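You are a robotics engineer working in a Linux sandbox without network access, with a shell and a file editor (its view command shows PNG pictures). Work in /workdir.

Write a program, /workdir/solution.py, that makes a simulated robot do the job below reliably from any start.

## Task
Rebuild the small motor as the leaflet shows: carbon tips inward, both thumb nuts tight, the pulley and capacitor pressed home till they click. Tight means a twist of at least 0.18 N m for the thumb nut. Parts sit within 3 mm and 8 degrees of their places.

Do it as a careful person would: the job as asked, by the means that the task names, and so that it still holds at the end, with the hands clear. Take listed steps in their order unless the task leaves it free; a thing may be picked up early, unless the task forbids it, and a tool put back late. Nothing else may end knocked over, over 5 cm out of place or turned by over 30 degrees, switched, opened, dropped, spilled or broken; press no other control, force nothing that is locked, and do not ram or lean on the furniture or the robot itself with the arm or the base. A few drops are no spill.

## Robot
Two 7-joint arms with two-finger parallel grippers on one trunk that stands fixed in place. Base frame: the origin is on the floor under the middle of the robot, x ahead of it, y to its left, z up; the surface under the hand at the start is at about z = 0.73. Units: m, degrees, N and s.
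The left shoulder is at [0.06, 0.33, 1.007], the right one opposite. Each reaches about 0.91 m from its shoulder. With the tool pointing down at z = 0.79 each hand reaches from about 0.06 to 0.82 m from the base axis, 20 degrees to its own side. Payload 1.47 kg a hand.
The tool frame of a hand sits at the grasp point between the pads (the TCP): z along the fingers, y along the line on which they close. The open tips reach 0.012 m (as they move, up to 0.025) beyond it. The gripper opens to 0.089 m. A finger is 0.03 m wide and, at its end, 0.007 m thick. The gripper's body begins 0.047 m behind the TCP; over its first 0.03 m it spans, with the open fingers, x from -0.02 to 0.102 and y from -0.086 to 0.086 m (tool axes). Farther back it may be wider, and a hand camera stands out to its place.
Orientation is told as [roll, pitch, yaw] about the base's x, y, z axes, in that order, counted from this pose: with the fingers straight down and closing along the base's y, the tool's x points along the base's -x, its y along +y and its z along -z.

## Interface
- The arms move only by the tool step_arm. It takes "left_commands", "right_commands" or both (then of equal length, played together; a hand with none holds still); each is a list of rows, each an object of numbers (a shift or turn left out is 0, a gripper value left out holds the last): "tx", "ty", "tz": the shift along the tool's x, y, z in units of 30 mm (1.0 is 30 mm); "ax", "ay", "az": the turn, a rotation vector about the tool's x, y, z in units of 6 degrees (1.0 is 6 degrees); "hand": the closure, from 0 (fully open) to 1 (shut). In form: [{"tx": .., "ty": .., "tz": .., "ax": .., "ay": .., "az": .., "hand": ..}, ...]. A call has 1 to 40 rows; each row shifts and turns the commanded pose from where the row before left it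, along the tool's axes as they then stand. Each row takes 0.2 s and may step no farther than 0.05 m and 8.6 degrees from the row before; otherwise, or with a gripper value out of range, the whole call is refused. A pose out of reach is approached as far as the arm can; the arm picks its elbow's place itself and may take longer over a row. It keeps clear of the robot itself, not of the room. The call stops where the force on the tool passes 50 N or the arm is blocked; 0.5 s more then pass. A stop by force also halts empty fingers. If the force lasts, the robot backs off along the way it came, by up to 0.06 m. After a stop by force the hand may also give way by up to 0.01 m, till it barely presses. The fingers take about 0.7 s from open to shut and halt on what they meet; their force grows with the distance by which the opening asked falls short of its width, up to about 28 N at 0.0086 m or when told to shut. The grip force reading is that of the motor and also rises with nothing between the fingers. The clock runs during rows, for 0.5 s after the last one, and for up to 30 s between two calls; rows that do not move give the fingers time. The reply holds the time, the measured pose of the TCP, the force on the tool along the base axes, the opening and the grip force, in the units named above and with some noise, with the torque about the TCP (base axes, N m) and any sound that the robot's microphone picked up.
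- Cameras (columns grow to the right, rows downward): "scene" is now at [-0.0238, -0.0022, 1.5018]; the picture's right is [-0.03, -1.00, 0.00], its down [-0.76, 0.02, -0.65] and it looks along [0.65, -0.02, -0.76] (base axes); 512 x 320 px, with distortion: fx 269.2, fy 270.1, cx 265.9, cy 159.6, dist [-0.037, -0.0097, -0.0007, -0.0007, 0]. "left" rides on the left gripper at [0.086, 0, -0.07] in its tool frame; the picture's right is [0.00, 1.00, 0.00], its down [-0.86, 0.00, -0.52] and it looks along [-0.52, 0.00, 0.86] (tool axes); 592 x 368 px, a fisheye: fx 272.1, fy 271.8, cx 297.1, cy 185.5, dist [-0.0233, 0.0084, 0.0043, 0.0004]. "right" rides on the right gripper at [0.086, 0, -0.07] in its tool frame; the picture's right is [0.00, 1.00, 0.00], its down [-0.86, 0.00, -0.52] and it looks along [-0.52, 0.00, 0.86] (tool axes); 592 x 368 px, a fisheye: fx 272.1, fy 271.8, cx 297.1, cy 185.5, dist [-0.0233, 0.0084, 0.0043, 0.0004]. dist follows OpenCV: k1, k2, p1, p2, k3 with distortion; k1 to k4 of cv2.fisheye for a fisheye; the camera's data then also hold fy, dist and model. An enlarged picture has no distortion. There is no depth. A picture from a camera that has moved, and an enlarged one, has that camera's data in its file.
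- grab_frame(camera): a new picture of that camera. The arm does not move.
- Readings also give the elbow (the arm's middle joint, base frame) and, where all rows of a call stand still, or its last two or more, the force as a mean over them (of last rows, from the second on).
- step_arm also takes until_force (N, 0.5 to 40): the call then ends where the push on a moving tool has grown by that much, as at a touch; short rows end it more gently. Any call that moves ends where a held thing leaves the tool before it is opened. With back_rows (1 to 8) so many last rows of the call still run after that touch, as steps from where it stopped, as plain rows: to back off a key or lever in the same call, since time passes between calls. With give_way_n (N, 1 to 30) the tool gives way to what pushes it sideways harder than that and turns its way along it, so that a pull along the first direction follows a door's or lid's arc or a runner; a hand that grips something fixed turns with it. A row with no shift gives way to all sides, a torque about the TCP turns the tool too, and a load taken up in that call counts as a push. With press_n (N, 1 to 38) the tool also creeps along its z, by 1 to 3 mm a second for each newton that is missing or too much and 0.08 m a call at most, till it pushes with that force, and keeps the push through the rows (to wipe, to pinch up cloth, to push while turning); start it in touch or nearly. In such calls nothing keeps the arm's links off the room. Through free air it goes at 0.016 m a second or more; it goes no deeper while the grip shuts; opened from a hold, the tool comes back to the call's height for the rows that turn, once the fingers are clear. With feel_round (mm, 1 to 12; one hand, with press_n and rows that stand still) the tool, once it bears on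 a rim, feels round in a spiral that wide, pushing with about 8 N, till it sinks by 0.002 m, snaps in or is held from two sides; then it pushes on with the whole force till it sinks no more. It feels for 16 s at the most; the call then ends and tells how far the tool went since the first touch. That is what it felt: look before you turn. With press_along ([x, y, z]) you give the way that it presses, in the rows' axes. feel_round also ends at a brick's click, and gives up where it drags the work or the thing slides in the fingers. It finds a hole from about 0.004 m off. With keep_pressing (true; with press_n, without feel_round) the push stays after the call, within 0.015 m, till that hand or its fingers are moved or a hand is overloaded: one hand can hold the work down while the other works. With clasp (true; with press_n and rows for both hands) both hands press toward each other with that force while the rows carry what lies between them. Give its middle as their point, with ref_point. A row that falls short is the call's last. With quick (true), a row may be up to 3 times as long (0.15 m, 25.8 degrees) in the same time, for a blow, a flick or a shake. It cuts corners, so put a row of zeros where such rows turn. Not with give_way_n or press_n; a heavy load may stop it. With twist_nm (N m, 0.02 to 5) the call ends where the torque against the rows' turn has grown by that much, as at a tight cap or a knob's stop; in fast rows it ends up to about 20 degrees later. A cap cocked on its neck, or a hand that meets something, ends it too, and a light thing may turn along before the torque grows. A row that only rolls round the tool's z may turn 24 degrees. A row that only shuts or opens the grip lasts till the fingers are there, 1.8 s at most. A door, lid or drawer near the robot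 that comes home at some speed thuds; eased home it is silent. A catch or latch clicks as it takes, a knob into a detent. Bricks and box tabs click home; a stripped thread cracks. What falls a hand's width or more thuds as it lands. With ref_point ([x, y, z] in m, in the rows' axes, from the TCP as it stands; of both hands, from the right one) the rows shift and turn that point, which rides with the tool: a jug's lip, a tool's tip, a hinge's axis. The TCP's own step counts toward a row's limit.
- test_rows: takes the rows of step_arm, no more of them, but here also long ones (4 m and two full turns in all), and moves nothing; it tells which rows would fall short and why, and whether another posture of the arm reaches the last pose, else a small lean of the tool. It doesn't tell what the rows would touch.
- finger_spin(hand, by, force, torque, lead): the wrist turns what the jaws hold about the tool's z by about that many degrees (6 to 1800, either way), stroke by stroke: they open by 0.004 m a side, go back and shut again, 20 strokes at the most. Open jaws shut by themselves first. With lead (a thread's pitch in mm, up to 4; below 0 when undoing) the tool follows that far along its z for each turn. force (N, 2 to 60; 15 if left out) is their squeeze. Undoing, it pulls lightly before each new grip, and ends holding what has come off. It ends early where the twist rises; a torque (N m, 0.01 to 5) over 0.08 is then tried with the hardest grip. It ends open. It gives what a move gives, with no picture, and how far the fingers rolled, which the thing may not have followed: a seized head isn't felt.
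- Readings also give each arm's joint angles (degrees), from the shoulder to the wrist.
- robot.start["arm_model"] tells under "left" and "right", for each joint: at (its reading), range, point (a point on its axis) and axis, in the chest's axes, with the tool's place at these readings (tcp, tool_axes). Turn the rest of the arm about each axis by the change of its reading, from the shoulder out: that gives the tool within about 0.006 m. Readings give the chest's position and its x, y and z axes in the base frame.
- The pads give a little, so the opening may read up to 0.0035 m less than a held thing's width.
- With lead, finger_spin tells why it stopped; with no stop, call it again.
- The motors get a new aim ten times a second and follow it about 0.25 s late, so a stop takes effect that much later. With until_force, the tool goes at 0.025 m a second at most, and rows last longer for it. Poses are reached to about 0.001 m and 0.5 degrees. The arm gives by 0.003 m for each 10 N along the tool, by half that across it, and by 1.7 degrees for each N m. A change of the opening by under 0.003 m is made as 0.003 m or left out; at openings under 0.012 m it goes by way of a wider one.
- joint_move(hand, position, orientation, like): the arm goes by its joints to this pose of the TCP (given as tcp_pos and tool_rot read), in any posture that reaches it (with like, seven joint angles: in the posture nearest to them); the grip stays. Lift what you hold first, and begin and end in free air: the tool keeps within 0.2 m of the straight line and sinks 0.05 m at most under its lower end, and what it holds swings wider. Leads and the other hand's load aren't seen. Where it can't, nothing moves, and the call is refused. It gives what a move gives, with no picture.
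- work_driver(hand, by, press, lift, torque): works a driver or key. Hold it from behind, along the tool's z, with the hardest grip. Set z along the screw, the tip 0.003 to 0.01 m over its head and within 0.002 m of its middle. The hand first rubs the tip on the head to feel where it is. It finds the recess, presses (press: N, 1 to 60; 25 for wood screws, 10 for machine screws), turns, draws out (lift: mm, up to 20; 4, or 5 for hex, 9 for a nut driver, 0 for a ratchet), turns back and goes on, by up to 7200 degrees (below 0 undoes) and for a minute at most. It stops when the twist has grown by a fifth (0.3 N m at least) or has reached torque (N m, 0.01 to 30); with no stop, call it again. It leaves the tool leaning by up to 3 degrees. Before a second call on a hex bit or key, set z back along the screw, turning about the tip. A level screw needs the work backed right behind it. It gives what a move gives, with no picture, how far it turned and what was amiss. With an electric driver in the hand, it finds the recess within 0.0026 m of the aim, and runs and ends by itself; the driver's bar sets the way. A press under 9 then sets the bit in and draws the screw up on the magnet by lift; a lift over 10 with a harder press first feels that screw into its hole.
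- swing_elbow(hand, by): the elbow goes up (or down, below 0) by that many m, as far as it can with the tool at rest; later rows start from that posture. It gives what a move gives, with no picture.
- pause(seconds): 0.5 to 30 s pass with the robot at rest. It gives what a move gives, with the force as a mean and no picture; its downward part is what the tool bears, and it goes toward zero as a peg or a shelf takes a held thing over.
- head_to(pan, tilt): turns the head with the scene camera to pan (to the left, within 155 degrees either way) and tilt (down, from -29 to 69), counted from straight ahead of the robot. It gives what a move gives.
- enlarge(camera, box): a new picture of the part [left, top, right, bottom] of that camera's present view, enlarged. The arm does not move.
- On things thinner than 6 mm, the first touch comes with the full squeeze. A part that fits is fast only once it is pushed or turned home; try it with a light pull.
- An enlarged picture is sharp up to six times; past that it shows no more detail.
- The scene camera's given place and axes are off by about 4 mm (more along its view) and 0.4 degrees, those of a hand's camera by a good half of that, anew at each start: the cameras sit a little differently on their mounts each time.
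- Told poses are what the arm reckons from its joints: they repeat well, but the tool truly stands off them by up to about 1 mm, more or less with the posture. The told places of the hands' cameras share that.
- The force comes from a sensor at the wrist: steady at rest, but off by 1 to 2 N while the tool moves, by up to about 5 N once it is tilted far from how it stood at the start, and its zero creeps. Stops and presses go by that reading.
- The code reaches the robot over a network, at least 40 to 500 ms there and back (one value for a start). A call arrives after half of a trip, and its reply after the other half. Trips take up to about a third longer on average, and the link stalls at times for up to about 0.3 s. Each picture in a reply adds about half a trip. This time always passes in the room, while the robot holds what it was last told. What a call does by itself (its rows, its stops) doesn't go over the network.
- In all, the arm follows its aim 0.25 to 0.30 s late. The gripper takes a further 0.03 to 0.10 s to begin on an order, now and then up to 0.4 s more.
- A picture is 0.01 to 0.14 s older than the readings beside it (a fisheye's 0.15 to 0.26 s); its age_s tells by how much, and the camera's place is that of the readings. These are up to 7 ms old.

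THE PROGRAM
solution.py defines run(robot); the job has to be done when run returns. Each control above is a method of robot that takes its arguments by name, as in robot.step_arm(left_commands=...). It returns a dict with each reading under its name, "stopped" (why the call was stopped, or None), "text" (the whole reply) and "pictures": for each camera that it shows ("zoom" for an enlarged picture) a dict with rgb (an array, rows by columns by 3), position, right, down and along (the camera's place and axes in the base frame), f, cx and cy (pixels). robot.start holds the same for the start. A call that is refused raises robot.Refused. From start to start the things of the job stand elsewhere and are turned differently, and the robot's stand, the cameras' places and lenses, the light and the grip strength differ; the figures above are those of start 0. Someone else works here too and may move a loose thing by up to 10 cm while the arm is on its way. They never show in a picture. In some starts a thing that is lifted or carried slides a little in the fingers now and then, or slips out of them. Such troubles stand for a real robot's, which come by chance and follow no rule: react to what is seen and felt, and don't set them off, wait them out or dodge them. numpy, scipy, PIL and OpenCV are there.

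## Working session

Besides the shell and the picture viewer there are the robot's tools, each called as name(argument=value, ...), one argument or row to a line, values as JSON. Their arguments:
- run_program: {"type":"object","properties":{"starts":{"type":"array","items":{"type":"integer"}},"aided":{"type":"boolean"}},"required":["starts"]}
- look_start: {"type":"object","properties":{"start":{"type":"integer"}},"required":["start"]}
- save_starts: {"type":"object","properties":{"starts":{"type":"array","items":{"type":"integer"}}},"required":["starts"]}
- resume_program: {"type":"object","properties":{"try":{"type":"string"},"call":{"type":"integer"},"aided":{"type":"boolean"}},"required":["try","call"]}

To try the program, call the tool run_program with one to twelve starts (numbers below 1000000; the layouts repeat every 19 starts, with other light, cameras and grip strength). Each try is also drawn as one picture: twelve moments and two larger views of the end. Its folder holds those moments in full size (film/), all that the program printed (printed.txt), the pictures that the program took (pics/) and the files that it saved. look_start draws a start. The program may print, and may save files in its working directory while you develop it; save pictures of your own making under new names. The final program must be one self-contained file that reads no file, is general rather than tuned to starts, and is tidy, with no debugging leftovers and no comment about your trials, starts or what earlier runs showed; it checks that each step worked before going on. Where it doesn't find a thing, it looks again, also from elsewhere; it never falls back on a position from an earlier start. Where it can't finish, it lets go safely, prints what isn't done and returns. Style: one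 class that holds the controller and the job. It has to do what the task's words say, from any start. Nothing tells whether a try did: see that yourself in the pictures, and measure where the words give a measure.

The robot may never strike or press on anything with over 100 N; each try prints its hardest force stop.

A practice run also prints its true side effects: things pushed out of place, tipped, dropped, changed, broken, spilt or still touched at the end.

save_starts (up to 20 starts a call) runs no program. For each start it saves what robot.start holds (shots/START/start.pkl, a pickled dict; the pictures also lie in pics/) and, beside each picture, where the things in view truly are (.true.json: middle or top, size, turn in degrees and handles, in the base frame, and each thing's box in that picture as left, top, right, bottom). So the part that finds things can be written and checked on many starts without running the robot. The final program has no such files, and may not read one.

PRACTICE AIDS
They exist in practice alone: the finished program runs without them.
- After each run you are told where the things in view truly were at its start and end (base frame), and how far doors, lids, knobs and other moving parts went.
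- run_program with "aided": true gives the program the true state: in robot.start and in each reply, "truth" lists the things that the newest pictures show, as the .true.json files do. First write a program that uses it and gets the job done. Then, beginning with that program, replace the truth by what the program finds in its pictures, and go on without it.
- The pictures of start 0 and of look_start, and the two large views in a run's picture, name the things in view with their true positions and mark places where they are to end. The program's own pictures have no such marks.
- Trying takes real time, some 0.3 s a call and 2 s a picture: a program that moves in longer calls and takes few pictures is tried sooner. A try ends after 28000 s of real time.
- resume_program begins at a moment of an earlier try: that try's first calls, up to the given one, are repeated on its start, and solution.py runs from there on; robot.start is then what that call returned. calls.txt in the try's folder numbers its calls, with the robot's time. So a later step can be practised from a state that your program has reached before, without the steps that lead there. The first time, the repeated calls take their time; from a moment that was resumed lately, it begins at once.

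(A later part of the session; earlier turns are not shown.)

```bash
cd /workdir; ls; ls runs | tail -20; cat dev/lg.sh; wc -l dev/*.py
```

```text
dev
dev_ctx10
dev_ctx4
dev_ctx5
dev_ctx6
dev_ctx8
dev_ctx9
pics
runs
shots
solution.py
start0
025_start82
025_start86
026_start81
027_start87
027_start88
027_start89
027_start92
028_start78
028_start90
028_start91
028_start93
032_start1003
032_start1009
032_start1021
032_start90
033_start1003
034_start1007
034_start1010
034_start1025
034_start90
#!/bin/bash
# lg.sh RUN [from-step [to-step]] : compact log without plain moves
awk -v a=${2:-0} -v b=${3:-99} '/==== STEP/{k=$5} (k=="" && a==0)||(k!="" && k>=a && k<=b)' /workdir/runs/$1/log.txt | grep -av "fit fit_base\|fit sits_at\|joint_ \|  view \|   off \|^  File\|^    \(self\|return\|~\|else\|raise\)\|^  *[~^]" | awk '!/step_a [lr] [0-9]+  \[/ || /stopped|reach|sound|heard/' | awk '/ plan /{p=$0;next} /==== STEP/{p=""} /until_force/&&p{print p;p=""} {print}' | sed 's/  */ /g; s/M \[[^]]*\]//; s/\[ /[/g' | cut -c1-${W:-210}
    78 dev/a_geom.py
   168 dev/b_shapes.py
   227 dev/c_vision.py
   159 dev/d_parts.py
    31 dev/dims.py
    67 dev/dims2.py
    33 dev/ds.py
    24 dev/dv.py
   341 dev/e_find.py
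     4 dev/ed.py
   315 dev/f_plan.py
   868 dev/g_job.py
    58 dev/lib0.py
    10 dev/mk.py
    54 dev/models_p.py
    12 dev/mont.py
    34 dev/off.py
    21 dev/rect.py
    18 dev/show.py
    13 dev/tr.py
    15 dev/tru.py
    10 dev/tt.py
     1 dev/x_sab.py
     8 dev/x_thr.py
    29 dev/x_wash.py
    32 dev/x_wash2.py
   142 dev/z_dev.py
  2772 total
```

```bash
cd /workdir; W=220 dev/lg.sh 034_start90 18 18 | head -150
```

```text
[450 1522] ==== STEP 18 pulley call 450 
[452 1528] note pulley sc1.09 [643.6 -401.6 747.3] z[-0.58 0.22 0.79] 
[454 1538] follow sc0.59 sup0.43
[454 1538] !!!! SETBACK the pulley does not lie as it did
[454 1538] ==== STEP 18 pulley call 454 recover
[462 1545] PARTS 4s pulley 1.03 [647 -404 739] up1.0;
[462 1545] ==== STEP 18 pulley call 462 
[464 1562] note pulley sc1.08 [643.8 -402.2 747.2] z[-0.57 0.21 0.79] 
[470 1584] follow sc0.81 sup0.57
[470 1584] note pulley sc0.81 [648.2 -404.2 743.2] z[-0.58 0.22 0.79] 
[470 1584] plan pulley 2.7 right w 30 [-3. 0. 39.] yaw-200 lean53 roll0 c1.0 l0.0 | yaw-150 lean15 roll-0 c0.1 l0.0 
[472 1590] step_a r 9 {'until_force': 6} [634.2 -399.4 767.5] F [0.2 -0.1 0.1]  w39.6 
[476 1596] held sup0.91 sc1.25
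[476 1596] sight pulley [-2.7 1.2 1.2] [-0.3 -23. -0. ] 
[479 1602] held sup0.93 sc1.25
[479 1602] sight pulley [-2.6 0.6 1.9] [-0.2 -23. 0. ] 
[484 1612] step_a r 12 {'until_force': 6} [648. -3.3 927.8] F [0. -0.4 0.8]  w28.1 stopped in row 8 (right hand): FORCE
[484 1612] SHORT 18.0 gate 16.5 end -2.0 dF [-0.1 0. 0.9]
[486 1613] held sup0.91 sc1.27
[486 1613] sight pulley [-2.8 0.5 1.5] [-0.4 -23.1 -0.1] 
[490 1620] step_a r 12 {'until_force': 6} [648.2 -3.8 928. ] F [0. -0.4 0.6]  w28.1 stopped in row 7 (right hand): FORCE
[490 1620] SHORT 18.4 gate 16.5 end -2.0 dF [-0.2 -0.1 0.6]
[492 1622] held sup0.95 sc1.28
[492 1622] sight pulley [-2.7 0.6 1.8] [-0.4 -23. -0.1] 
[496 1630] step_a r 12 {'until_force': 6} [650. -2.7 927.5] F [0.2 -0.4 0.4]  w28.1 stopped in row 8 (right hand): FORCE
[496 1630] SHORT 17.7 gate 16.5 end -2.0 dF [0.1 0. 0.5]
[498 1631] held sup0.93 sc1.29
[498 1631] sight pulley [-2.5 0.9 1.8] [-0.4 -22.1 -0. ] 
[502 1638] step_a r 12 {'until_force': 6} [648.5 -3.9 927.7] F [0.1 -0.7 0.7]  w28.1 stopped in row 7 (right hand): FORCE
[502 1638] SHORT 18.0 gate 16.5 end -2.0 dF [0. -0.2 0.7]
[504 1639] held sup0.95 sc1.28
[504 1639] sight pulley [-3. 0.8 1.7] [-0.2 -22.9 0.1] 
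[506 1644] step_a r 12 {'until_force': 6} [647.9 -1.7 927.8] F [-0.1 -0.4 0.7]  w28.1 stopped in row 8 (right hand): FORCE
[506 1644] SHORT 17.9 gate 16.5 end -2.0 dF [-0.4 0.2 0.8]
[508 1645] held sup0.97 sc1.30
[508 1645] sight pulley [-2.7 0.7 1.8] [-0.1 -22.8 0.2] 
[510 1650] step_a r 12 {'until_force': 6} [645.9 -4.1 927.5] F [-0.2 -0.5 0.7]  w28.1 stopped in row 7 (right hand): FORCE
[510 1650] SHORT 17.7 gate 16.5 end -2.0 dF [-0.4 -0.1 0.9]
[512 1651] held sup0.91 sc1.25
[512 1651] sight pulley [-2.5 0.9 1.6] [-0.4 -22. 0. ] 
[515 1658] step_a r 12 {'until_force': 6} [650.7 -0.3 920.7] F [0.6 -0.2 0.9]  w28.1 stopped in row 10 (right hand): FORCE
[515 1658] SHORT 11.1 gate 16.5 end -2.0 dF [0.6 0. 1. ]
[517 1660] held sup0.95 sc1.31
[517 1660] sight pulley [-2.6 0.9 1.7] [-0.2 -22.8 0.1] 
[521 1667] step_a r 12 {'until_force': 6} [648.1 -3.3 927.5] F [-0.5 -0.5 0.7]  w28.1 stopped in row 8 (right hand): FORCE
[521 1667] SHORT 17.8 gate 16.5 end -2.0 dF [-0.6 -0.3 0.9]
[522 1668] !!!! SETBACK the pulley does not go home
[522 1668] ==== STEP 18 pulley call 522 recover
[522 1668] spots [517. -2. 730.] [657. -492. 730.] [692. 288. 739.]
[524 1676] step_a r 16 {'until_force': 4} [518.9 -1.6 772.6] F [0.4 -0.3 0.2]  w28.1 stopped in row 13 (right hand): FORCE
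[534 1689] PARTS 4s pulley 0.81 [511 -6 740] up1.0;
[534 1689] ==== STEP 18 pulley call 534 
[536 1704] locate sc0.66 sup0.41
[536 1704] !!!! SETBACK the pulley is not where it was
[536 1704] ==== STEP 18 pulley call 536 recover
[543 1710] PARTS 5s pulley 0.56 [512 -6 740] up1.0;
[545 1726] locate sc0.63 sup0.36
[545 1726] !!!! SETBACK the pulley is not where it was
[548 1740] locate sc0.37 sup0.26
[548 1740] PARTS 3s
[548 1740] PARTS 3s
[551 1760] locate sc0.36 sup0.28
[551 1760] PARTS 1s
[551 1760] PARTS 5s
[553 1773] PARTS 1s pulley 1.10 [555 -72 746] up-0.1;
[553 1773] ==== STEP 18 pulley call 553 
[555 1779] locate sc0.05 sup0.02
[555 1779] !!!! SETBACK the pulley is not where it was
[555 1779] ==== STEP 18 pulley call 555 recover
[563 1790] PARTS 5s pulley 0.55 [948 -212 745] up0.0;
[565 1805] locate sc0.40 sup0.35
[565 1805] !!!! SETBACK the pulley is not where it was
[568 1816] locate sc0.45 sup0.34
[568 1816] PARTS 0s
[568 1816] PARTS 2s
[571 1832] locate sc0.48 sup0.41
[571 1832] PARTS 4s
[571 1832] PARTS 2s
[574 1853] PARTS 1s pulley 0.93 [523 146 755] up0.1;
[574 1853] ==== STEP 18 pulley call 574 
[576 1864] locate sc0.57 sup0.48
[576 1864] !!!! SETBACK the pulley is not where it was
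[576 1864] ==== STEP 18 pulley call 576 recover
[583 1873] PARTS 5s pulley 0.56 [721 120 755] up0.2;
[589 1898] locate sc0.51 sup0.47
[589 1898] !!!! SETBACK the pulley is not where it was
[591 1907] locate sc0.42 sup0.33
[591 1907] PARTS 5s pulley 0.84 [658 35 759] up0.6;
[591 1907] PARTS 1s pulley 0.84 [658 35 759] up0.6;
[591 1907] ==== STEP 18 pulley call 591 
[593 1920] locate sc0.90 sup0.71
[593 1920] note pulley sc0.90 [654.5 35.7 762.3] z[0.82 -0.01 0.57] 
[593 1920] spots [517. 3. 730.] [692. 288. 739.] [652. -492. 730.]
[595 1933] follow sc0.38 sup0.31
[595 1933] !!!! SETBACK the pulley does not lie as it did
[595 1933] ==== STEP 18 pulley call 595 recover
[603 1941] PARTS 8s pulley 0.55 [677 119 754] up0.1;
[605 1959] locate sc0.53 sup0.47
[605 1959] !!!! SETBACK the pulley is not where it was
[607 1965] locate sc0.55 sup0.46
[607 1965] PARTS 2s
[607 1965] PARTS 4s
[610 1984] locate sc0.41 sup0.30
[610 1984] PARTS 2s
[610 1984] PARTS 6s
[612 1999] PARTS 2s pulley 0.85 [551 -76 746] up0.1;
[612 1999] ==== STEP 18 pulley call 612 
[614 2007] locate sc0.39 sup0.40
[614 2007] !!!! SETBACK the pulley is not where it was
[614 2007] ==== STEP 18 pulley call 614 recover
[622 2017] PARTS 6s pulley 0.52 [975 -218 745] up0.0;
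[624 2033] locate sc0.38 sup0.30
[624 2033] !!!! SETBACK the pulley is not where it was
[627 2044] locate sc0.54 sup0.46
[627 2044] PARTS 2s
[627 2044] PARTS 5s
[630 2065] locate sc0.50 sup0.35
[630 2065] PARTS 1s
[630 2065] PARTS 4s
[632 2078] PARTS 1s pulley 0.92 [537 -112 746] up0.2;
[632 2078] ==== STEP 18 pulley call 632 
[634 2086] locate sc0.55 sup0.44
[634 2086] !!!! SETBACK the pulley is not where it was
[634 2086] ==== STEP 18 pulley call 634 recover
[642 2096] PARTS 6s pulley 0.54 [862 -152 746] up0.1;
[644 2111] locate sc0.55 sup0.48
[644 2111] !!!! SETBACK the pulley is not where it was
[647 2123] locate sc0.48 sup0.34
[647 2123] PARTS 4s
[647 2123] PARTS 2s
[650 2142] locate sc0.39 sup0.31
[650 2142] PARTS 1s
[650 2142] PARTS 6s
[652 2157] PARTS 2s pulley 0.71 [550 -77 746] up-0.2;
[652 2157] ==== STEP 18 pulley call 652 
[658 2178] locate sc0.50 sup0.44
[658 2178] !!!! SETBACK the pulley is not where it was
[658 2178] ==== STEP 18 pulley call 658 recover
[666 2187] PARTS 6s
[668 2204] locate sc0.45 sup0.30
[668 2204] PARTS 4s
[668 2204] PARTS 2s
[671 2224] locate sc0.36 sup0.30
[671 2224] PARTS 2s
[671 2224] PARTS 4s
[673 2237] PARTS 2s
[675 2243] PARTS 1s pulley 0.96 [768 -74 746] up0.1;
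[675 2243] ==== STEP 18 pulley call 675 
[677 2249] locate sc0.21 sup0.20
[677 2249] !!!! SETBACK the pulley is not where it was
```

```bash
cd /workdir; cat dev/g_job.py | sed -n 1,450p
```

```text
# ---------------------------------------------------------------- the job

SAFE = TABLE + 172          # the hand and its load travel above this height
SHAFT_TOP = 142.0
PROBES = ((0, 0), (1.4, 0), (-1.4, 0), (0, 1.2), (0, -1.2), (2.7, 0), (-2.7, 0), (0, 0))   # where to try a part that balks
SETBACKS = (RuntimeError, ValueError, IndexError, cv2.error)
MOST_SETBACKS = 9           # in one step
SURE = 0.68                 # the score above which a find is taken for true


def step(kind, at, gates, drop=0.0, yaw=0, entered=2.5, slacks=(2.2,), fastening=None):
    """A part's place on the base, and the heights at which it may meet something on its way down.

    It may fall by drop, it has found its way once it is less than entered above its seat, and the pads leave it by a slack."""
    return SimpleNamespace(kind=kind, local=pose(at, turn(Z, yaw)), gates=[gate - at[2] for gate in gates], drop=drop,
                           entered=entered, slacks=slacks, fastening=fastening)


LEAFLET = [
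    step("bearing", (0, 0, 0), (4,), 3.2),
    step("plate", (0, 0, 16), (STUD_TOP,), 3),
    *(step("holder", (0, y, 21), (25,), yaw=yaw, entered=2.0, slacks=(6, 2.2)) for y, yaw in ((30.3, 180), (-30.3, 0))),
    *(step("sleeve", (*stud, 21), (STUD_TOP,), 6, entered=4) for stud in STUDS),
    step("stator", (0, 0, 40), (STUD_TOP - 11,), 3),
    step("rotor", (0, 0, 1), (25, 16, 9)),
    *(step("sleeve", (*stud, 75), (STUD_TOP,), 6, entered=4) for stud in STUDS),
    step("fan", (0, 0, 90.3), (SHAFT_TOP,), 3, entered=4),
    step("bracket", (0, 0, 105), (STUD_TOP,), 3),
    *(step("washer", (*stud, 113), (STUD_TOP,), 7) for stud in STUDS),
    step("bearing", (0, 0, 113), (SHAFT_TOP, 118), 4),
    *(step("nut", (*stud, 115), (STUD_TOP,), entered=8.6, fastening="thread") for stud in STUDS),
    step("capacitor", (*CLIP, 0), (9,), entered=12, fastening="click"),
    step("pulley", (0, 0, 125.5), (SHAFT_TOP,), entered=9, fastening="click"),
]
KINDS = [place.kind for place in LEAFLET]


def thing(kind, T, score=1.0):
    return SimpleNamespace(kind=kind, shape=SHAPES[kind], T=T, score=score, information=belief(8, 15), detours=None)


def middle_of(item):
    return carry(item.T, item.shape.middle)


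def on_table(T):
    """The base's pose T, made level and as high as it is on the table."""
    return pose((*T[:2, 3], BASE_TOP), aligning(T[:3, 2], Z) @ T[:3, :3])


def solids_of(things):
    return np.concatenate([np.zeros((0, 18, 4))] + [planes_at(item.T, item.shape.planes) for item in things])


class MotorBuilder:
    """Finds the parts with the cameras and puts the motor together; a RuntimeError stands for a setback."""

    def __init__(self, robot):
        self.robot = robot
        self.lenses = {name: {key: value for key, value in picture.items() if key != "rgb"}
                       for name, picture in robot.start["pictures"].items()}
        self.casts = {name: colour_cast(picture["rgb"]) for name, picture in robot.start["pictures"].items()}
        chest = 1000 * np.array(robot.start["chest position"])
        self.arms = {name: SimpleNamespace(name=name, side=side, shoulder=chest + (60, 330 * side, 0), mount=np.eye(4),
                                           berth=np.array([330.0, 580 * side, 1010]), opening=WIDEST, load=None, parked=False)
                     for name, side in (("left", 1), ("right", -1))}
        self.read(robot.start)
        for arm in self.arms.values():
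            arm.aim = arm.tool
        self.head_mount = np.eye(4)
        self.fixtures, self.loose, self.built = {}, [], []
        self.prepared, self.clicked = False, False
        self.setbacks, self.misses, self.doubts = 0, [], []

    @property
    def base(self):
        return self.fixtures["base"]

    def things(self, but=None):
        return [item for item in (*self.fixtures.values(), *self.loose, *self.built) if item is not but]

    def to_do(self):
        """The places that are still empty, in the leaflet's order."""
        filled = lambda place, item: norm(carry(item.local, item.shape.middle) - carry(place.local, item.shape.middle)) < 8
        return [place for place in LEAFLET if not any(item.kind == place.kind and filled(place, item) for item in self.built)]

    # ------------------------------------------------------------ moving

    def read(self, reply):
        for name, arm in self.arms.items():
            if name + "_tcp_pos" in reply:
                R = Rotation.from_euler("xyz", reply[name + "_tool_rot"], degrees=True).as_matrix() @ FINGERS_DOWN
                arm.tool = pose(1000 * np.array(reply[name + "_tcp_pos"]), R)
                arm.force, arm.torque = np.array(reply[name + "_force"]), np.array(reply[name + "_torque"])
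                arm.width, arm.joints = 1000 * reply[name + "_grip_width"], reply[name + "_joint angles"]

    def call(self, control, **arguments):
        try:
            reply = getattr(self.robot, control)(**arguments)
        except self.robot.Refused as refusal:
            raise RuntimeError(f"{control} was refused: {refusal}") from refusal
        self.read(reply)
        self.clicked |= "snap" in reply["text"]
        return reply

    def drive(self, arm, poses, **options):
        """Take the tool through the poses, one a row; gives the last reply."""
        arm.parked = False
        for first in range(0, len(poses), 40):
            some = poses[first:first + 40]
            reply = self.call("step_arm", **{arm.name + "_commands": rows_through([arm.aim] + some, arm.opening)}, **options)
            if reply["stopped"] or "out of reach" in reply["text"]:
                arm.aim = arm.tool
                break
            arm.aim = some[-1]
        return reply

    def glide(self, arm, goal, stride=40, still=0):
        """Go straight to the goal, through free air."""
        if not self.follow(arm, between(arm.aim, goal, stride), still):
            raise RuntimeError(f"the {arm.name} hand does not reach where it should")

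    def follow(self, arm, poses, still):
        """Pass through the poses in free air, and after still rows learn from where the tool rests; whether it gets there."""
        stopped = self.drive(arm, poses + poses[-1:] * still)["stopped"]
        if stopped:
            raise RuntimeError(f"the {arm.name} hand was stopped: {stopped}")
        arrived = arm.aim is not arm.tool
        if arrived and still:
            arm.aim = nudged(arm.aim, 0.6 * difference(arm.tool, arm.aim))
        return arrived

    def settle_at(self, arm, goal, tolerance=0.4):
        """Go to the goal, and correct for where the tool truly comes to rest."""
        for _ in range(3):
            self.glide(arm, goal, 15, still=1)
            if norm(difference(arm.tool, goal)[:3] * (1, 1, 0.5)) < tolerance:
                break

    def grip(self, arm, opening):
        arm.opening = float(np.clip(opening, 0, WIDEST))
        self.drive(arm, [arm.aim])

    def raised(self, arm, tools):
        """These poses, each as much higher as the hand, its load and the wrist need to travel safely."""
        skyline = height_map(self.things(), (600, 0), 800, SAFE, (15, 60), 5.0)
        points = np.vstack(gripper_points(round(arm.opening)))
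        if arm.load:
            points = np.vstack([points, carry(arm.load.grip, arm.load.shape.skin)])
        x, y, z = posture(arm.shoulder, tools)[0].T
        rises = np.maximum(sunk(skyline, tools, points), height_at(skyline, x, y, 1) + 50 - z)
        return [shifted(tool, max(rise, 0) * Z) for tool, rise in zip(tools, rises)]

    def travel(self, arm, goal, still=2):
        """Go to the goal, once the other hand is out of the way; an arm that gets twisted comes anew, by its joints."""
        for other in self.arms.values():
            if other is not arm and not other.parked:
                self.park(other)
        for again, detour in enumerate((carry(self.base.T, (-150 * arm.side, -70, 260)), arm.berth)):
            if self.cross(arm, goal, still) and (not twisted(arm.joints) or again and arm.load and arm.joints[1] < 60):
                return
            self.rest_at(arm, detour)
            self.swing(arm, within_reach(arm.shoulder, shifted(self.raised(arm, goal[None])[0], 55 * Z)))
        if not self.cross(arm, goal, still):
            raise RuntimeError(f"the {arm.name} hand does not reach where it should")

    def cross(self, arm, goal, still):
        """Go straight up, across above everything, and straight down to the goal; whether the hand gets there."""
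        start = arm.aim
        if norm(difference(goal, start)[:2]) < 3 and norm(difference(goal, start)[3:]) < 0.05:
            return self.follow(arm, between(start, goal, 40), still)
        first, last = (posture(arm.shoulder, tool)[2] for tool in (start, goal))
        first += 360 * round((arm.side * arm.joints[6] - first) / 360)
        count = int(max(norm(goal[:3, 3] - start[:3, 3]) / 40, (abs(last - first) + angle_between(start[:3, 2], goal[:3, 2])) / 7)) + 1
        blends = [(1 - s) * start + s * goal for s in np.linspace(0, 1, count + 1)]
        way = [tool_at(arm.shoulder, T[:3, 3], unit(T[:3, 2]), roll) for T, roll in zip(blends, np.linspace(first, last, count + 1))]
        way = self.raised(arm, np.array(way))
        heights = np.array([T[2, 3] for T in way])
        arch = np.minimum(np.maximum.accumulate(heights), np.maximum.accumulate(heights[::-1])[::-1])
        way = [shifted(T, rise * Z) for T, rise in zip(way, arch - heights)]
        poses = [start]
        for corner in (*way, goal):
            for T in between(poses[-1], corner, 45, 8.3):
                poses += between(poses[-1], within_reach(arm.shoulder, T), 48, 8.4)
        return self.follow(arm, poses[1:], still)

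    def swing(self, arm, goal):
        """Go to the goal by the joints, into the easy posture, unless there is no such way."""
        angles = Rotation.from_matrix(goal[:3, :3] @ FINGERS_DOWN).as_euler("xyz", degrees=True)
        with contextlib.suppress(RuntimeError):
            reply = self.call("joint_move", hand=arm.name, position=(goal[:3, 3] / 1000).tolist(), orientation=angles.tolist(),
                              like=easy_joints(arm.shoulder, goal))
            arm.aim = arm.tool if reply["stopped"] else goal

    def rest_at(self, arm, position):
        """Bring the hand to a place high above everything, fingers down, and straighten the arm out there."""
        goal = within_reach(arm.shoulder, tool_at(arm.shoulder, position, -Z, 0))
        if not self.cross(arm, goal, still=0) or abs(arm.joints[2]) > 20 or abs(arm.joints[4]) > 40:
            self.swing(arm, goal)

    def park(self, arm):
        """Bring the hand to its own side, out of the other's way and out of the head's view."""
        self.rest_at(arm, arm.berth)
        arm.parked = True

    # ------------------------------------------------------------ looking

    def zoom(self, camera, box, mount):
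        reply = self.call("enlarge", camera=camera, box=[int(side) for side in box])
        return read_view(reply["pictures"]["zoom"], mount, self.casts[camera])

    def look(self, arm, points):
        """A sharp view of these points from the hand's camera."""
        pixels = np.array([raw_pixel(self.lenses[arm.name], arm.tool @ CAMERA, point) for point in points])
        pixels = np.clip(pixels, 0, (592, 368))
        size = min(max(np.ptp(pixels, axis=0).max() + 16, 100), 368)
        corner = np.clip((pixels.min(0) + pixels.max(0) - size) / 2, 0, (592 - size, 368 - size))
        view = self.zoom(arm.name, [*corner, *(corner + size)], arm.mount)
        view.fingers = finger_planes(arm.tool, arm.width)
        return view

    def close_up(self, arm, item, margin):
        points = carry(item.T, thinned(item.shape.skin, 80))
        return self.look(arm, points + margin * unit(points - middle_of(item)))

    def seeing(self, view, item, *more):
        """The view, aware of what stands between the camera and this thing."""
        near = [other for other in (*self.things(item), *more) if other is not item and "board" not in other.kind
                and norm(middle_of(other) - middle_of(item)) < other.shape.radius + item.shape.radius + 100]
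        return SimpleNamespace(**{**vars(view), "blockers": np.concatenate([view.fingers, solids_of(near)])})

    def viewpoint(self, arm, point, yaw, lean, aside=0.0):
        """A safe pose from which the camera faces the point, or looks past it; the yaw counts from the arm's direction."""
        R = tool_frame(np.degrees(np.arctan2(*(point - arm.shoulder)[1::-1])) + 180 + yaw, lean)
        camera = pose(R=R) @ CAMERA
        tool = pose(point - camera[:3, 3] + aside * R[:, 1], R)
        rise = self.raised(arm, tool[None])[0][2, 3] - tool[2, 3]
        tool = shifted(tool, camera[:3, 2] * min(rise, 290) / camera[2, 2])
        return self.raised(arm, within_reach(arm.shoulder, tool)[None])[0]

    def slanting_viewpoint(self, arm, part, next_tool):
        """A pose from which the part shows well, on the slant, and otherwise than from the tool's next pose."""
        middle, points = middle_of(part), carry(part.T, thinned(part.shape.skin, 60))
        others = solids_of([item for item in self.things(part) if not same_place(part.shape, part.T, item.shape, item.T, Z)])
        yaw, next_eye = posture(arm.shoulder, next_tool)[2], carry(next_tool, CAMERA[:3, 3]) + 45 * Z

        def drawbacks(choice):
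            tool = self.viewpoint(arm, middle, choice[0], 31, choice[1])
            eye = carry(tool, CAMERA[:3, 3])
            crossing = max(0, -arm.side * tool[1, 3] - 150) / 50
            alike = max(0, 45 - angle_between(eye - middle, next_eye - middle)) / 12
            return (6 * hidden(points, eye, others, 1.0).mean() + abs(angle_between(eye - middle, Z) - 36) / 12 + crossing + alike
                    + abs(choice[0] - yaw) / 120 + min(strain(arm.shoulder, shifted(tool, (arm.shoulder - middle) / 500)), 20) / 2)

        yaws = np.clip(yaw, -60, 60) + np.array([0, -50, 50])
        turned, aside = sorted(itertools.product(yaws, (-210, 210)), key=drawbacks)[self.setbacks // 2 % 3]
        return self.viewpoint(arm, middle, turned, 31, aside)

    def find_fixtures(self):
        """Find the boards, the base and the leaflet from the head, turning it further if they don't show."""
        for pan, tilt in ((0, 52), (0, 42), (20, 52), (-20, 52), (0, 62)):
            self.call("head_to", pan=pan, tilt=tilt)
            view = self.zoom("scene", (0, 0, 512, 320), self.head_mount)
            found = find_fixtures(view, TABLE)
            if found and min(score for score, _ in found.values()) > 0.5:
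                self.fixtures = {name: thing(name, T) for name, (_, T) in found.items()}
                self.table, self.head = table_outline(view, TABLE), view
                return
        raise RuntimeError("the motor's base and the boards are not to be seen")

    def calibrate_hand(self, arm):
        """Learn how the hand's camera truly sits, and where the base is, from several views of the base."""
        base, sightings = self.base, []
        measure = lambda T, view: ("base", view, sharp_fit(base.shape, T, [view], belief(8, 1.5, 3), reaches=(5, 3, 2, 1.2, 0.7)))
        for yaw, lean in ((0, 31), (90, 20), (45, -5), (-45, 45), (-90, 10)):
            self.travel(arm, self.viewpoint(arm, carry(base.T, 40 * Z), yaw * arm.side, lean))
            view = self.look(arm, carry(base.T, base.shape.skin[::20] * (1.15 if sightings else 1.5)))
            view.blockers = view.fingers
            spread = 12 if any(fit.support > 0.4 for _, _, fit in sightings) else 45
            rotations = [turn(Z, a) @ base.T[:3, :3] for a in range(-6, 7, 2)]
            sightings.append(measure(match_templates(base.shape, view, middle_of(base), BASE_TOP - 12, spread, rotations, 1)[0], view))
            base.T = on_table(max((fit for _, _, fit in sightings), key=lambda fit: fit.support).T)
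        for _ in range(2):
            least = max(0.4, 0.8 * np.median([fit.support for _, _, fit in sightings]))
            clear = [sighting for sighting in sightings if sighting[2].support > least]
            if len(clear) < 3:
                raise RuntimeError(f"the {arm.name} camera does not make out the base")
            arm.mount, poses = calibrate(clear, {"base": (on_table(base.T), belief((10, 10, 0.3), 0.15, 3))})
            base.T = poses["base"]
            for _, view, _ in sightings:
                view.T = view.told @ arm.mount
            sightings = [measure(base.T, view) for _, view, _ in sightings]

    def survey(self):
        """Sharp views from the head that cover the table, with both hands out of the way."""
        for arm in self.arms.values():
            if not arm.parked:
                self.park(arm)
        corners = carry(self.base.T, list(itertools.product((-600, 600), (-235, 280), (0, 60))))
        pixels = np.array([raw_pixel(self.lenses["scene"], self.head.T, corner) for corner in corners])
        low, high = np.maximum(pixels.min(0), 0), np.minimum(pixels.max(0), (512, 320))
        size = np.array([176, 110])
        counts = np.ceil((high - low - 30) / (size - 30)).astype(int)
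        corners = itertools.product(*(np.linspace(a, max(a, b), n) for a, b, n in zip(low, high - size, counts)))
        return [self.zoom("scene", (*corner, *(corner + size)), self.head_mount) for corner in corners]

    def calibrate_head(self, views):
        """Learn how the head's camera truly sits from the base, whose place the hands have measured, and the boards."""
        found, sightings = find_fixtures(self.head, TABLE), []
        for name, view in itertools.product(("base", "left board", "right board"), views):
            T = found[name][1]
            if in_frame(view, project(view, T[:3, 3])[0], 50):
                sightings.append((name, view, sharp_fit(SHAPES[name], T, [view], belief(15, 1.5, 3), reaches=(6, 4, 2.5, 1.5))))
        priors = {name: (self.fixtures[name].T, belief((30, 30, 0.3), 0.05, 5)) for name in ("left board", "right board")}
        self.head_mount, poses = calibrate([s for s in sightings if s[2].support > 0.3], {**priors, "base": (self.base.T, belief(0.4, 0.1))})
        for view in (*views, self.head):
            view.T = view.told @ self.head_mount
        self.table = table_outline(self.head, TABLE)
        self.fixtures["leaflet"].T = find_fixtures(self.head, TABLE)["leaflet"][1]
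        for name in priors:
            self.fixtures[name].T = poses[name]

    def level_at(self, points):
        """The height of the table or the board under the points."""
        boards = [self.fixtures[name].T for name in ("left board", "right board")]
        over = [(np.abs(carry(inverse(T), points)[..., :2]) < (129, 139)).all(-1) for T in boards]
        return np.select(over, [T[2, 3] for T in boards], TABLE)[()]

    def headroom(self, shape, T):
        """By how much the shape is clear of what it may lie on: the table, a board, its rails, a peg's shoulder or the motor."""
        points = carry(T, shape.skin)
        ground = self.level_at(points)
        for item in (*self.fixtures.values(), *self.built):
            for planes, corners in zip(planes_at(item.T, item.shape.planes), item.shape.corners):
                top, sides = carry(item.T, corners)[:, 2].max(), planes[np.abs(planes[:, 2]) < 0.5]
                if top < points[:, 2].min() + 9.5 and np.ptp(corners[:, :2], axis=0).max() > 9:
                    under = (sides[:, 3] - at_height(points[:, :2], top) @ sides[:, :3].T).min(1) > 1.8
                    ground = np.where(under, np.maximum(ground, top), ground)
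        return np.min(points[:, 2] - ground)

    def grounded(self, shape, T, way, snap=0.0):
        """T slid along the way till the shape is on what it lies on, if it is in that or less than snap above it."""
        gap = self.headroom(shape, T)
        return shifted(T, -gap * np.clip(way / way[2], -1.5, 1.5)) if gap < snap else T

    def find_parts(self, views, kinds, level_at, least=0.5, where=None):
        """Add to the loose parts those of these kinds that the views show; level_at gives the ground's height, where sifts places."""
        eye, screens = views[0].T[:3, 3], solids_of([self.fixtures["leaflet"], *self.built])
        close = eye[2] < self.head.T[2, 3] - 200
        allowed = where or (lambda point: within(self.table, point) > 5 and not hidden(np.array([point]), eye, screens, 3)[0])
        finds = [(thing(kind, T, score), view) for kind in kinds for view in views for score, T in
                 find_kind(SHAPES[kind], SHAPES[kind].rests if close else SHAPES[kind].usual, view, level_at, allowed)]
        self.adopt([part for part, _ in finds], eye, least)
        sure = [part for part in self.loose + self.built if part.score > SURE]
        for kind in filter(self.lacking, kinds):
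            doubtful = [(part, view) for part, view in sorted(finds, key=lambda find: -find[0].score) if part.kind == kind
                        and not any(same_place(part.shape, part.T, other.shape, other.T, eye) for other in sure)]
            self.adopt([thing(kind, T, score - 0.05) for part, view in doubtful[:6]
                        for score, T in find_leaning(part.shape, part.T, view)], eye, least)

    def adopt(self, found, eye, least):
        """Keep the best of the loose parts and these finds, as many of a kind as the motor has, and each thing once."""
        for part in found:
            part.T = self.grounded(part.shape, part.T, eye - middle_of(part), -2.5)
            part.score -= 0.25 * sum(kind == part.kind and norm(middle_of(part) - point) < 20 for kind, point in self.doubts)
        found, self.loose = [part for part in found if part.score > least] + self.loose, []
        for part in sorted(found, key=lambda part: -part.score):
            known = self.loose + self.built
            wanted = sum(other.kind == part.kind for other in known) < KINDS.count(part.kind)
            if wanted and not any(same_place(part.shape, part.T, other.shape, other.T, eye) for other in known):
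                self.loose.append(part)

    def lacking(self, kind):
        """Whether a part of this kind is neither built in nor surely seen."""
        return sum(part.kind == kind and part.score > SURE for part in self.loose + self.built) < KINDS.count(kind)

    def nearer_arm(self, point):
        return min(self.arms.values(), key=lambda arm: norm(arm.shoulder - point))

    def search_motor(self, place):
        """Look from both sides for a part that has come to lie in its place, askew on it, or on the base."""
        part = thing(place.kind, self.base.T @ place.local)
        for arm in self.arms.values():
            self.travel(arm, self.slanting_viewpoint(arm, part, tool_at(arm.shoulder, middle_of(part), -Z, 0)))
            view = self.seeing(self.register(arm), part)
            part.local, part.T = place.local, self.base.T @ place.local
            if not place.fastening and sits_at(part.shape, part.T, [view]) and self.seated(arm, part):
                return self.enter(part)
            fit = locate(part.shape, shifted(part.T, 3 * Z), view, 15)
            if fit and fit.score > 0.95 and not any(item.kind == part.kind and norm(middle_of(item) - carry(fit.T, part.shape.middle)) < 12
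                                                    for item in self.built):
                return self.loose.append(thing(place.kind, fit.T, fit.score))
            for level in {self.base.T[2, 3], part.T[2, 3]}:
                self.find_parts([view], [place.kind], lambda point: level, 0.8, self.on_motor)
            if not self.lacking(place.kind):
                return

    def search_table(self, kind):
        """Look for a missing part all over the table, with the hands' cameras."""
        for aside, back in itertools.product((0, -260, -520, 260, 520), (-100, 130)):
            if not self.lacking(kind):
                return
            point = carry(self.base.T, (aside, back, 0))
            arm = self.nearer_arm(point)
            self.travel(arm, self.viewpoint(arm, point, 0, 31))
            view = self.look(arm, point + at_height(circle_points(220, n=8), 0))
            view.blockers = view.fingers
            self.find_parts([view], [kind], self.level_at, SURE)

    def note(self, part, fit, view, afresh=False):
        """Take a fit into what is known of a loose part: afresh, that is only about how high it lies."""
        shape, centre = part.shape, pose(part.shape.middle)
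        if afresh:
            before, known = shifted(fit.T, (foot(shape, part.T) + 3 - foot(shape, fit.T)) * Z), belief((50, 50, 4), 30)
        else:
            before, known = part.T, loosened(part.information, np.linalg.inv(belief(0.5, 0.4)))
        T, part.information = merged(fit.T @ centre, trusted(shape, fit, view, 0.03 if afresh else 0.012), before @ centre, known)
        T = T @ inverse(centre)
        level = levelled(shape, T)
        if not self.on_motor(middle_of(part)):
            T = self.grounded(shape, level, np.linalg.inv(part.information)[:3, 2], 3.5 * (level is not T))
        part.T, part.score = T, fit.score

    def inspect(self, arm, part, next_tool):
        """Look at a loose part on the slant, to see how it lies."""
        middle = middle_of(part)
        self.travel(arm, self.slanting_viewpoint(arm, part, next_tool))
        view = self.look(arm, middle + at_height(circle_points(part.shape.radius + 45, n=8), 0))
        fit = locate(part.shape, part.T, self.seeing(view, part), 16)
        if not fit or fit.score < 0.75:
            self.doubts.append((part.kind, middle))
            self.loose = [other for other in self.loose if other is not part]
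            raise RuntimeError(f"the {part.kind} is not where it was")
        self.note(part, fit, view, afresh=True)

    def sight(self, arm):
        """Measure how the held part sits in the fingers."""
        part = arm.load
        if not self.holds(arm):
            raise RuntimeError(f"the {part.kind} has slipped out of the fingers")
        part.T, pinch, centre = arm.tool @ part.grip, arm.tool @ part.pinch, pose(part.shape.middle)
        view = self.seeing(self.close_up(arm, part, 8), part)
        fit = fit_held(part.shape, part.T, view, pinch)
        if fit.support < 0.35:
            raise RuntimeError(f"the {part.kind} does not show in the fingers")
        seen, taken = (fit.T @ centre, trusted(part.shape, fit, view, 0.012)), arm.tool @ part.taken @ centre
        known = belief_about(pinch, taken, (1.5, 0.5, 0.6), (0.7, 4, 0.7))
        if surprise(*seen, taken, known) > 3.5:
            known = belief_about(pinch, taken, (8, 0.5, 8), (1.5, 20, 1.5))
        part.T = merged(*seen, taken, known)[0] @ inverse(centre)
```

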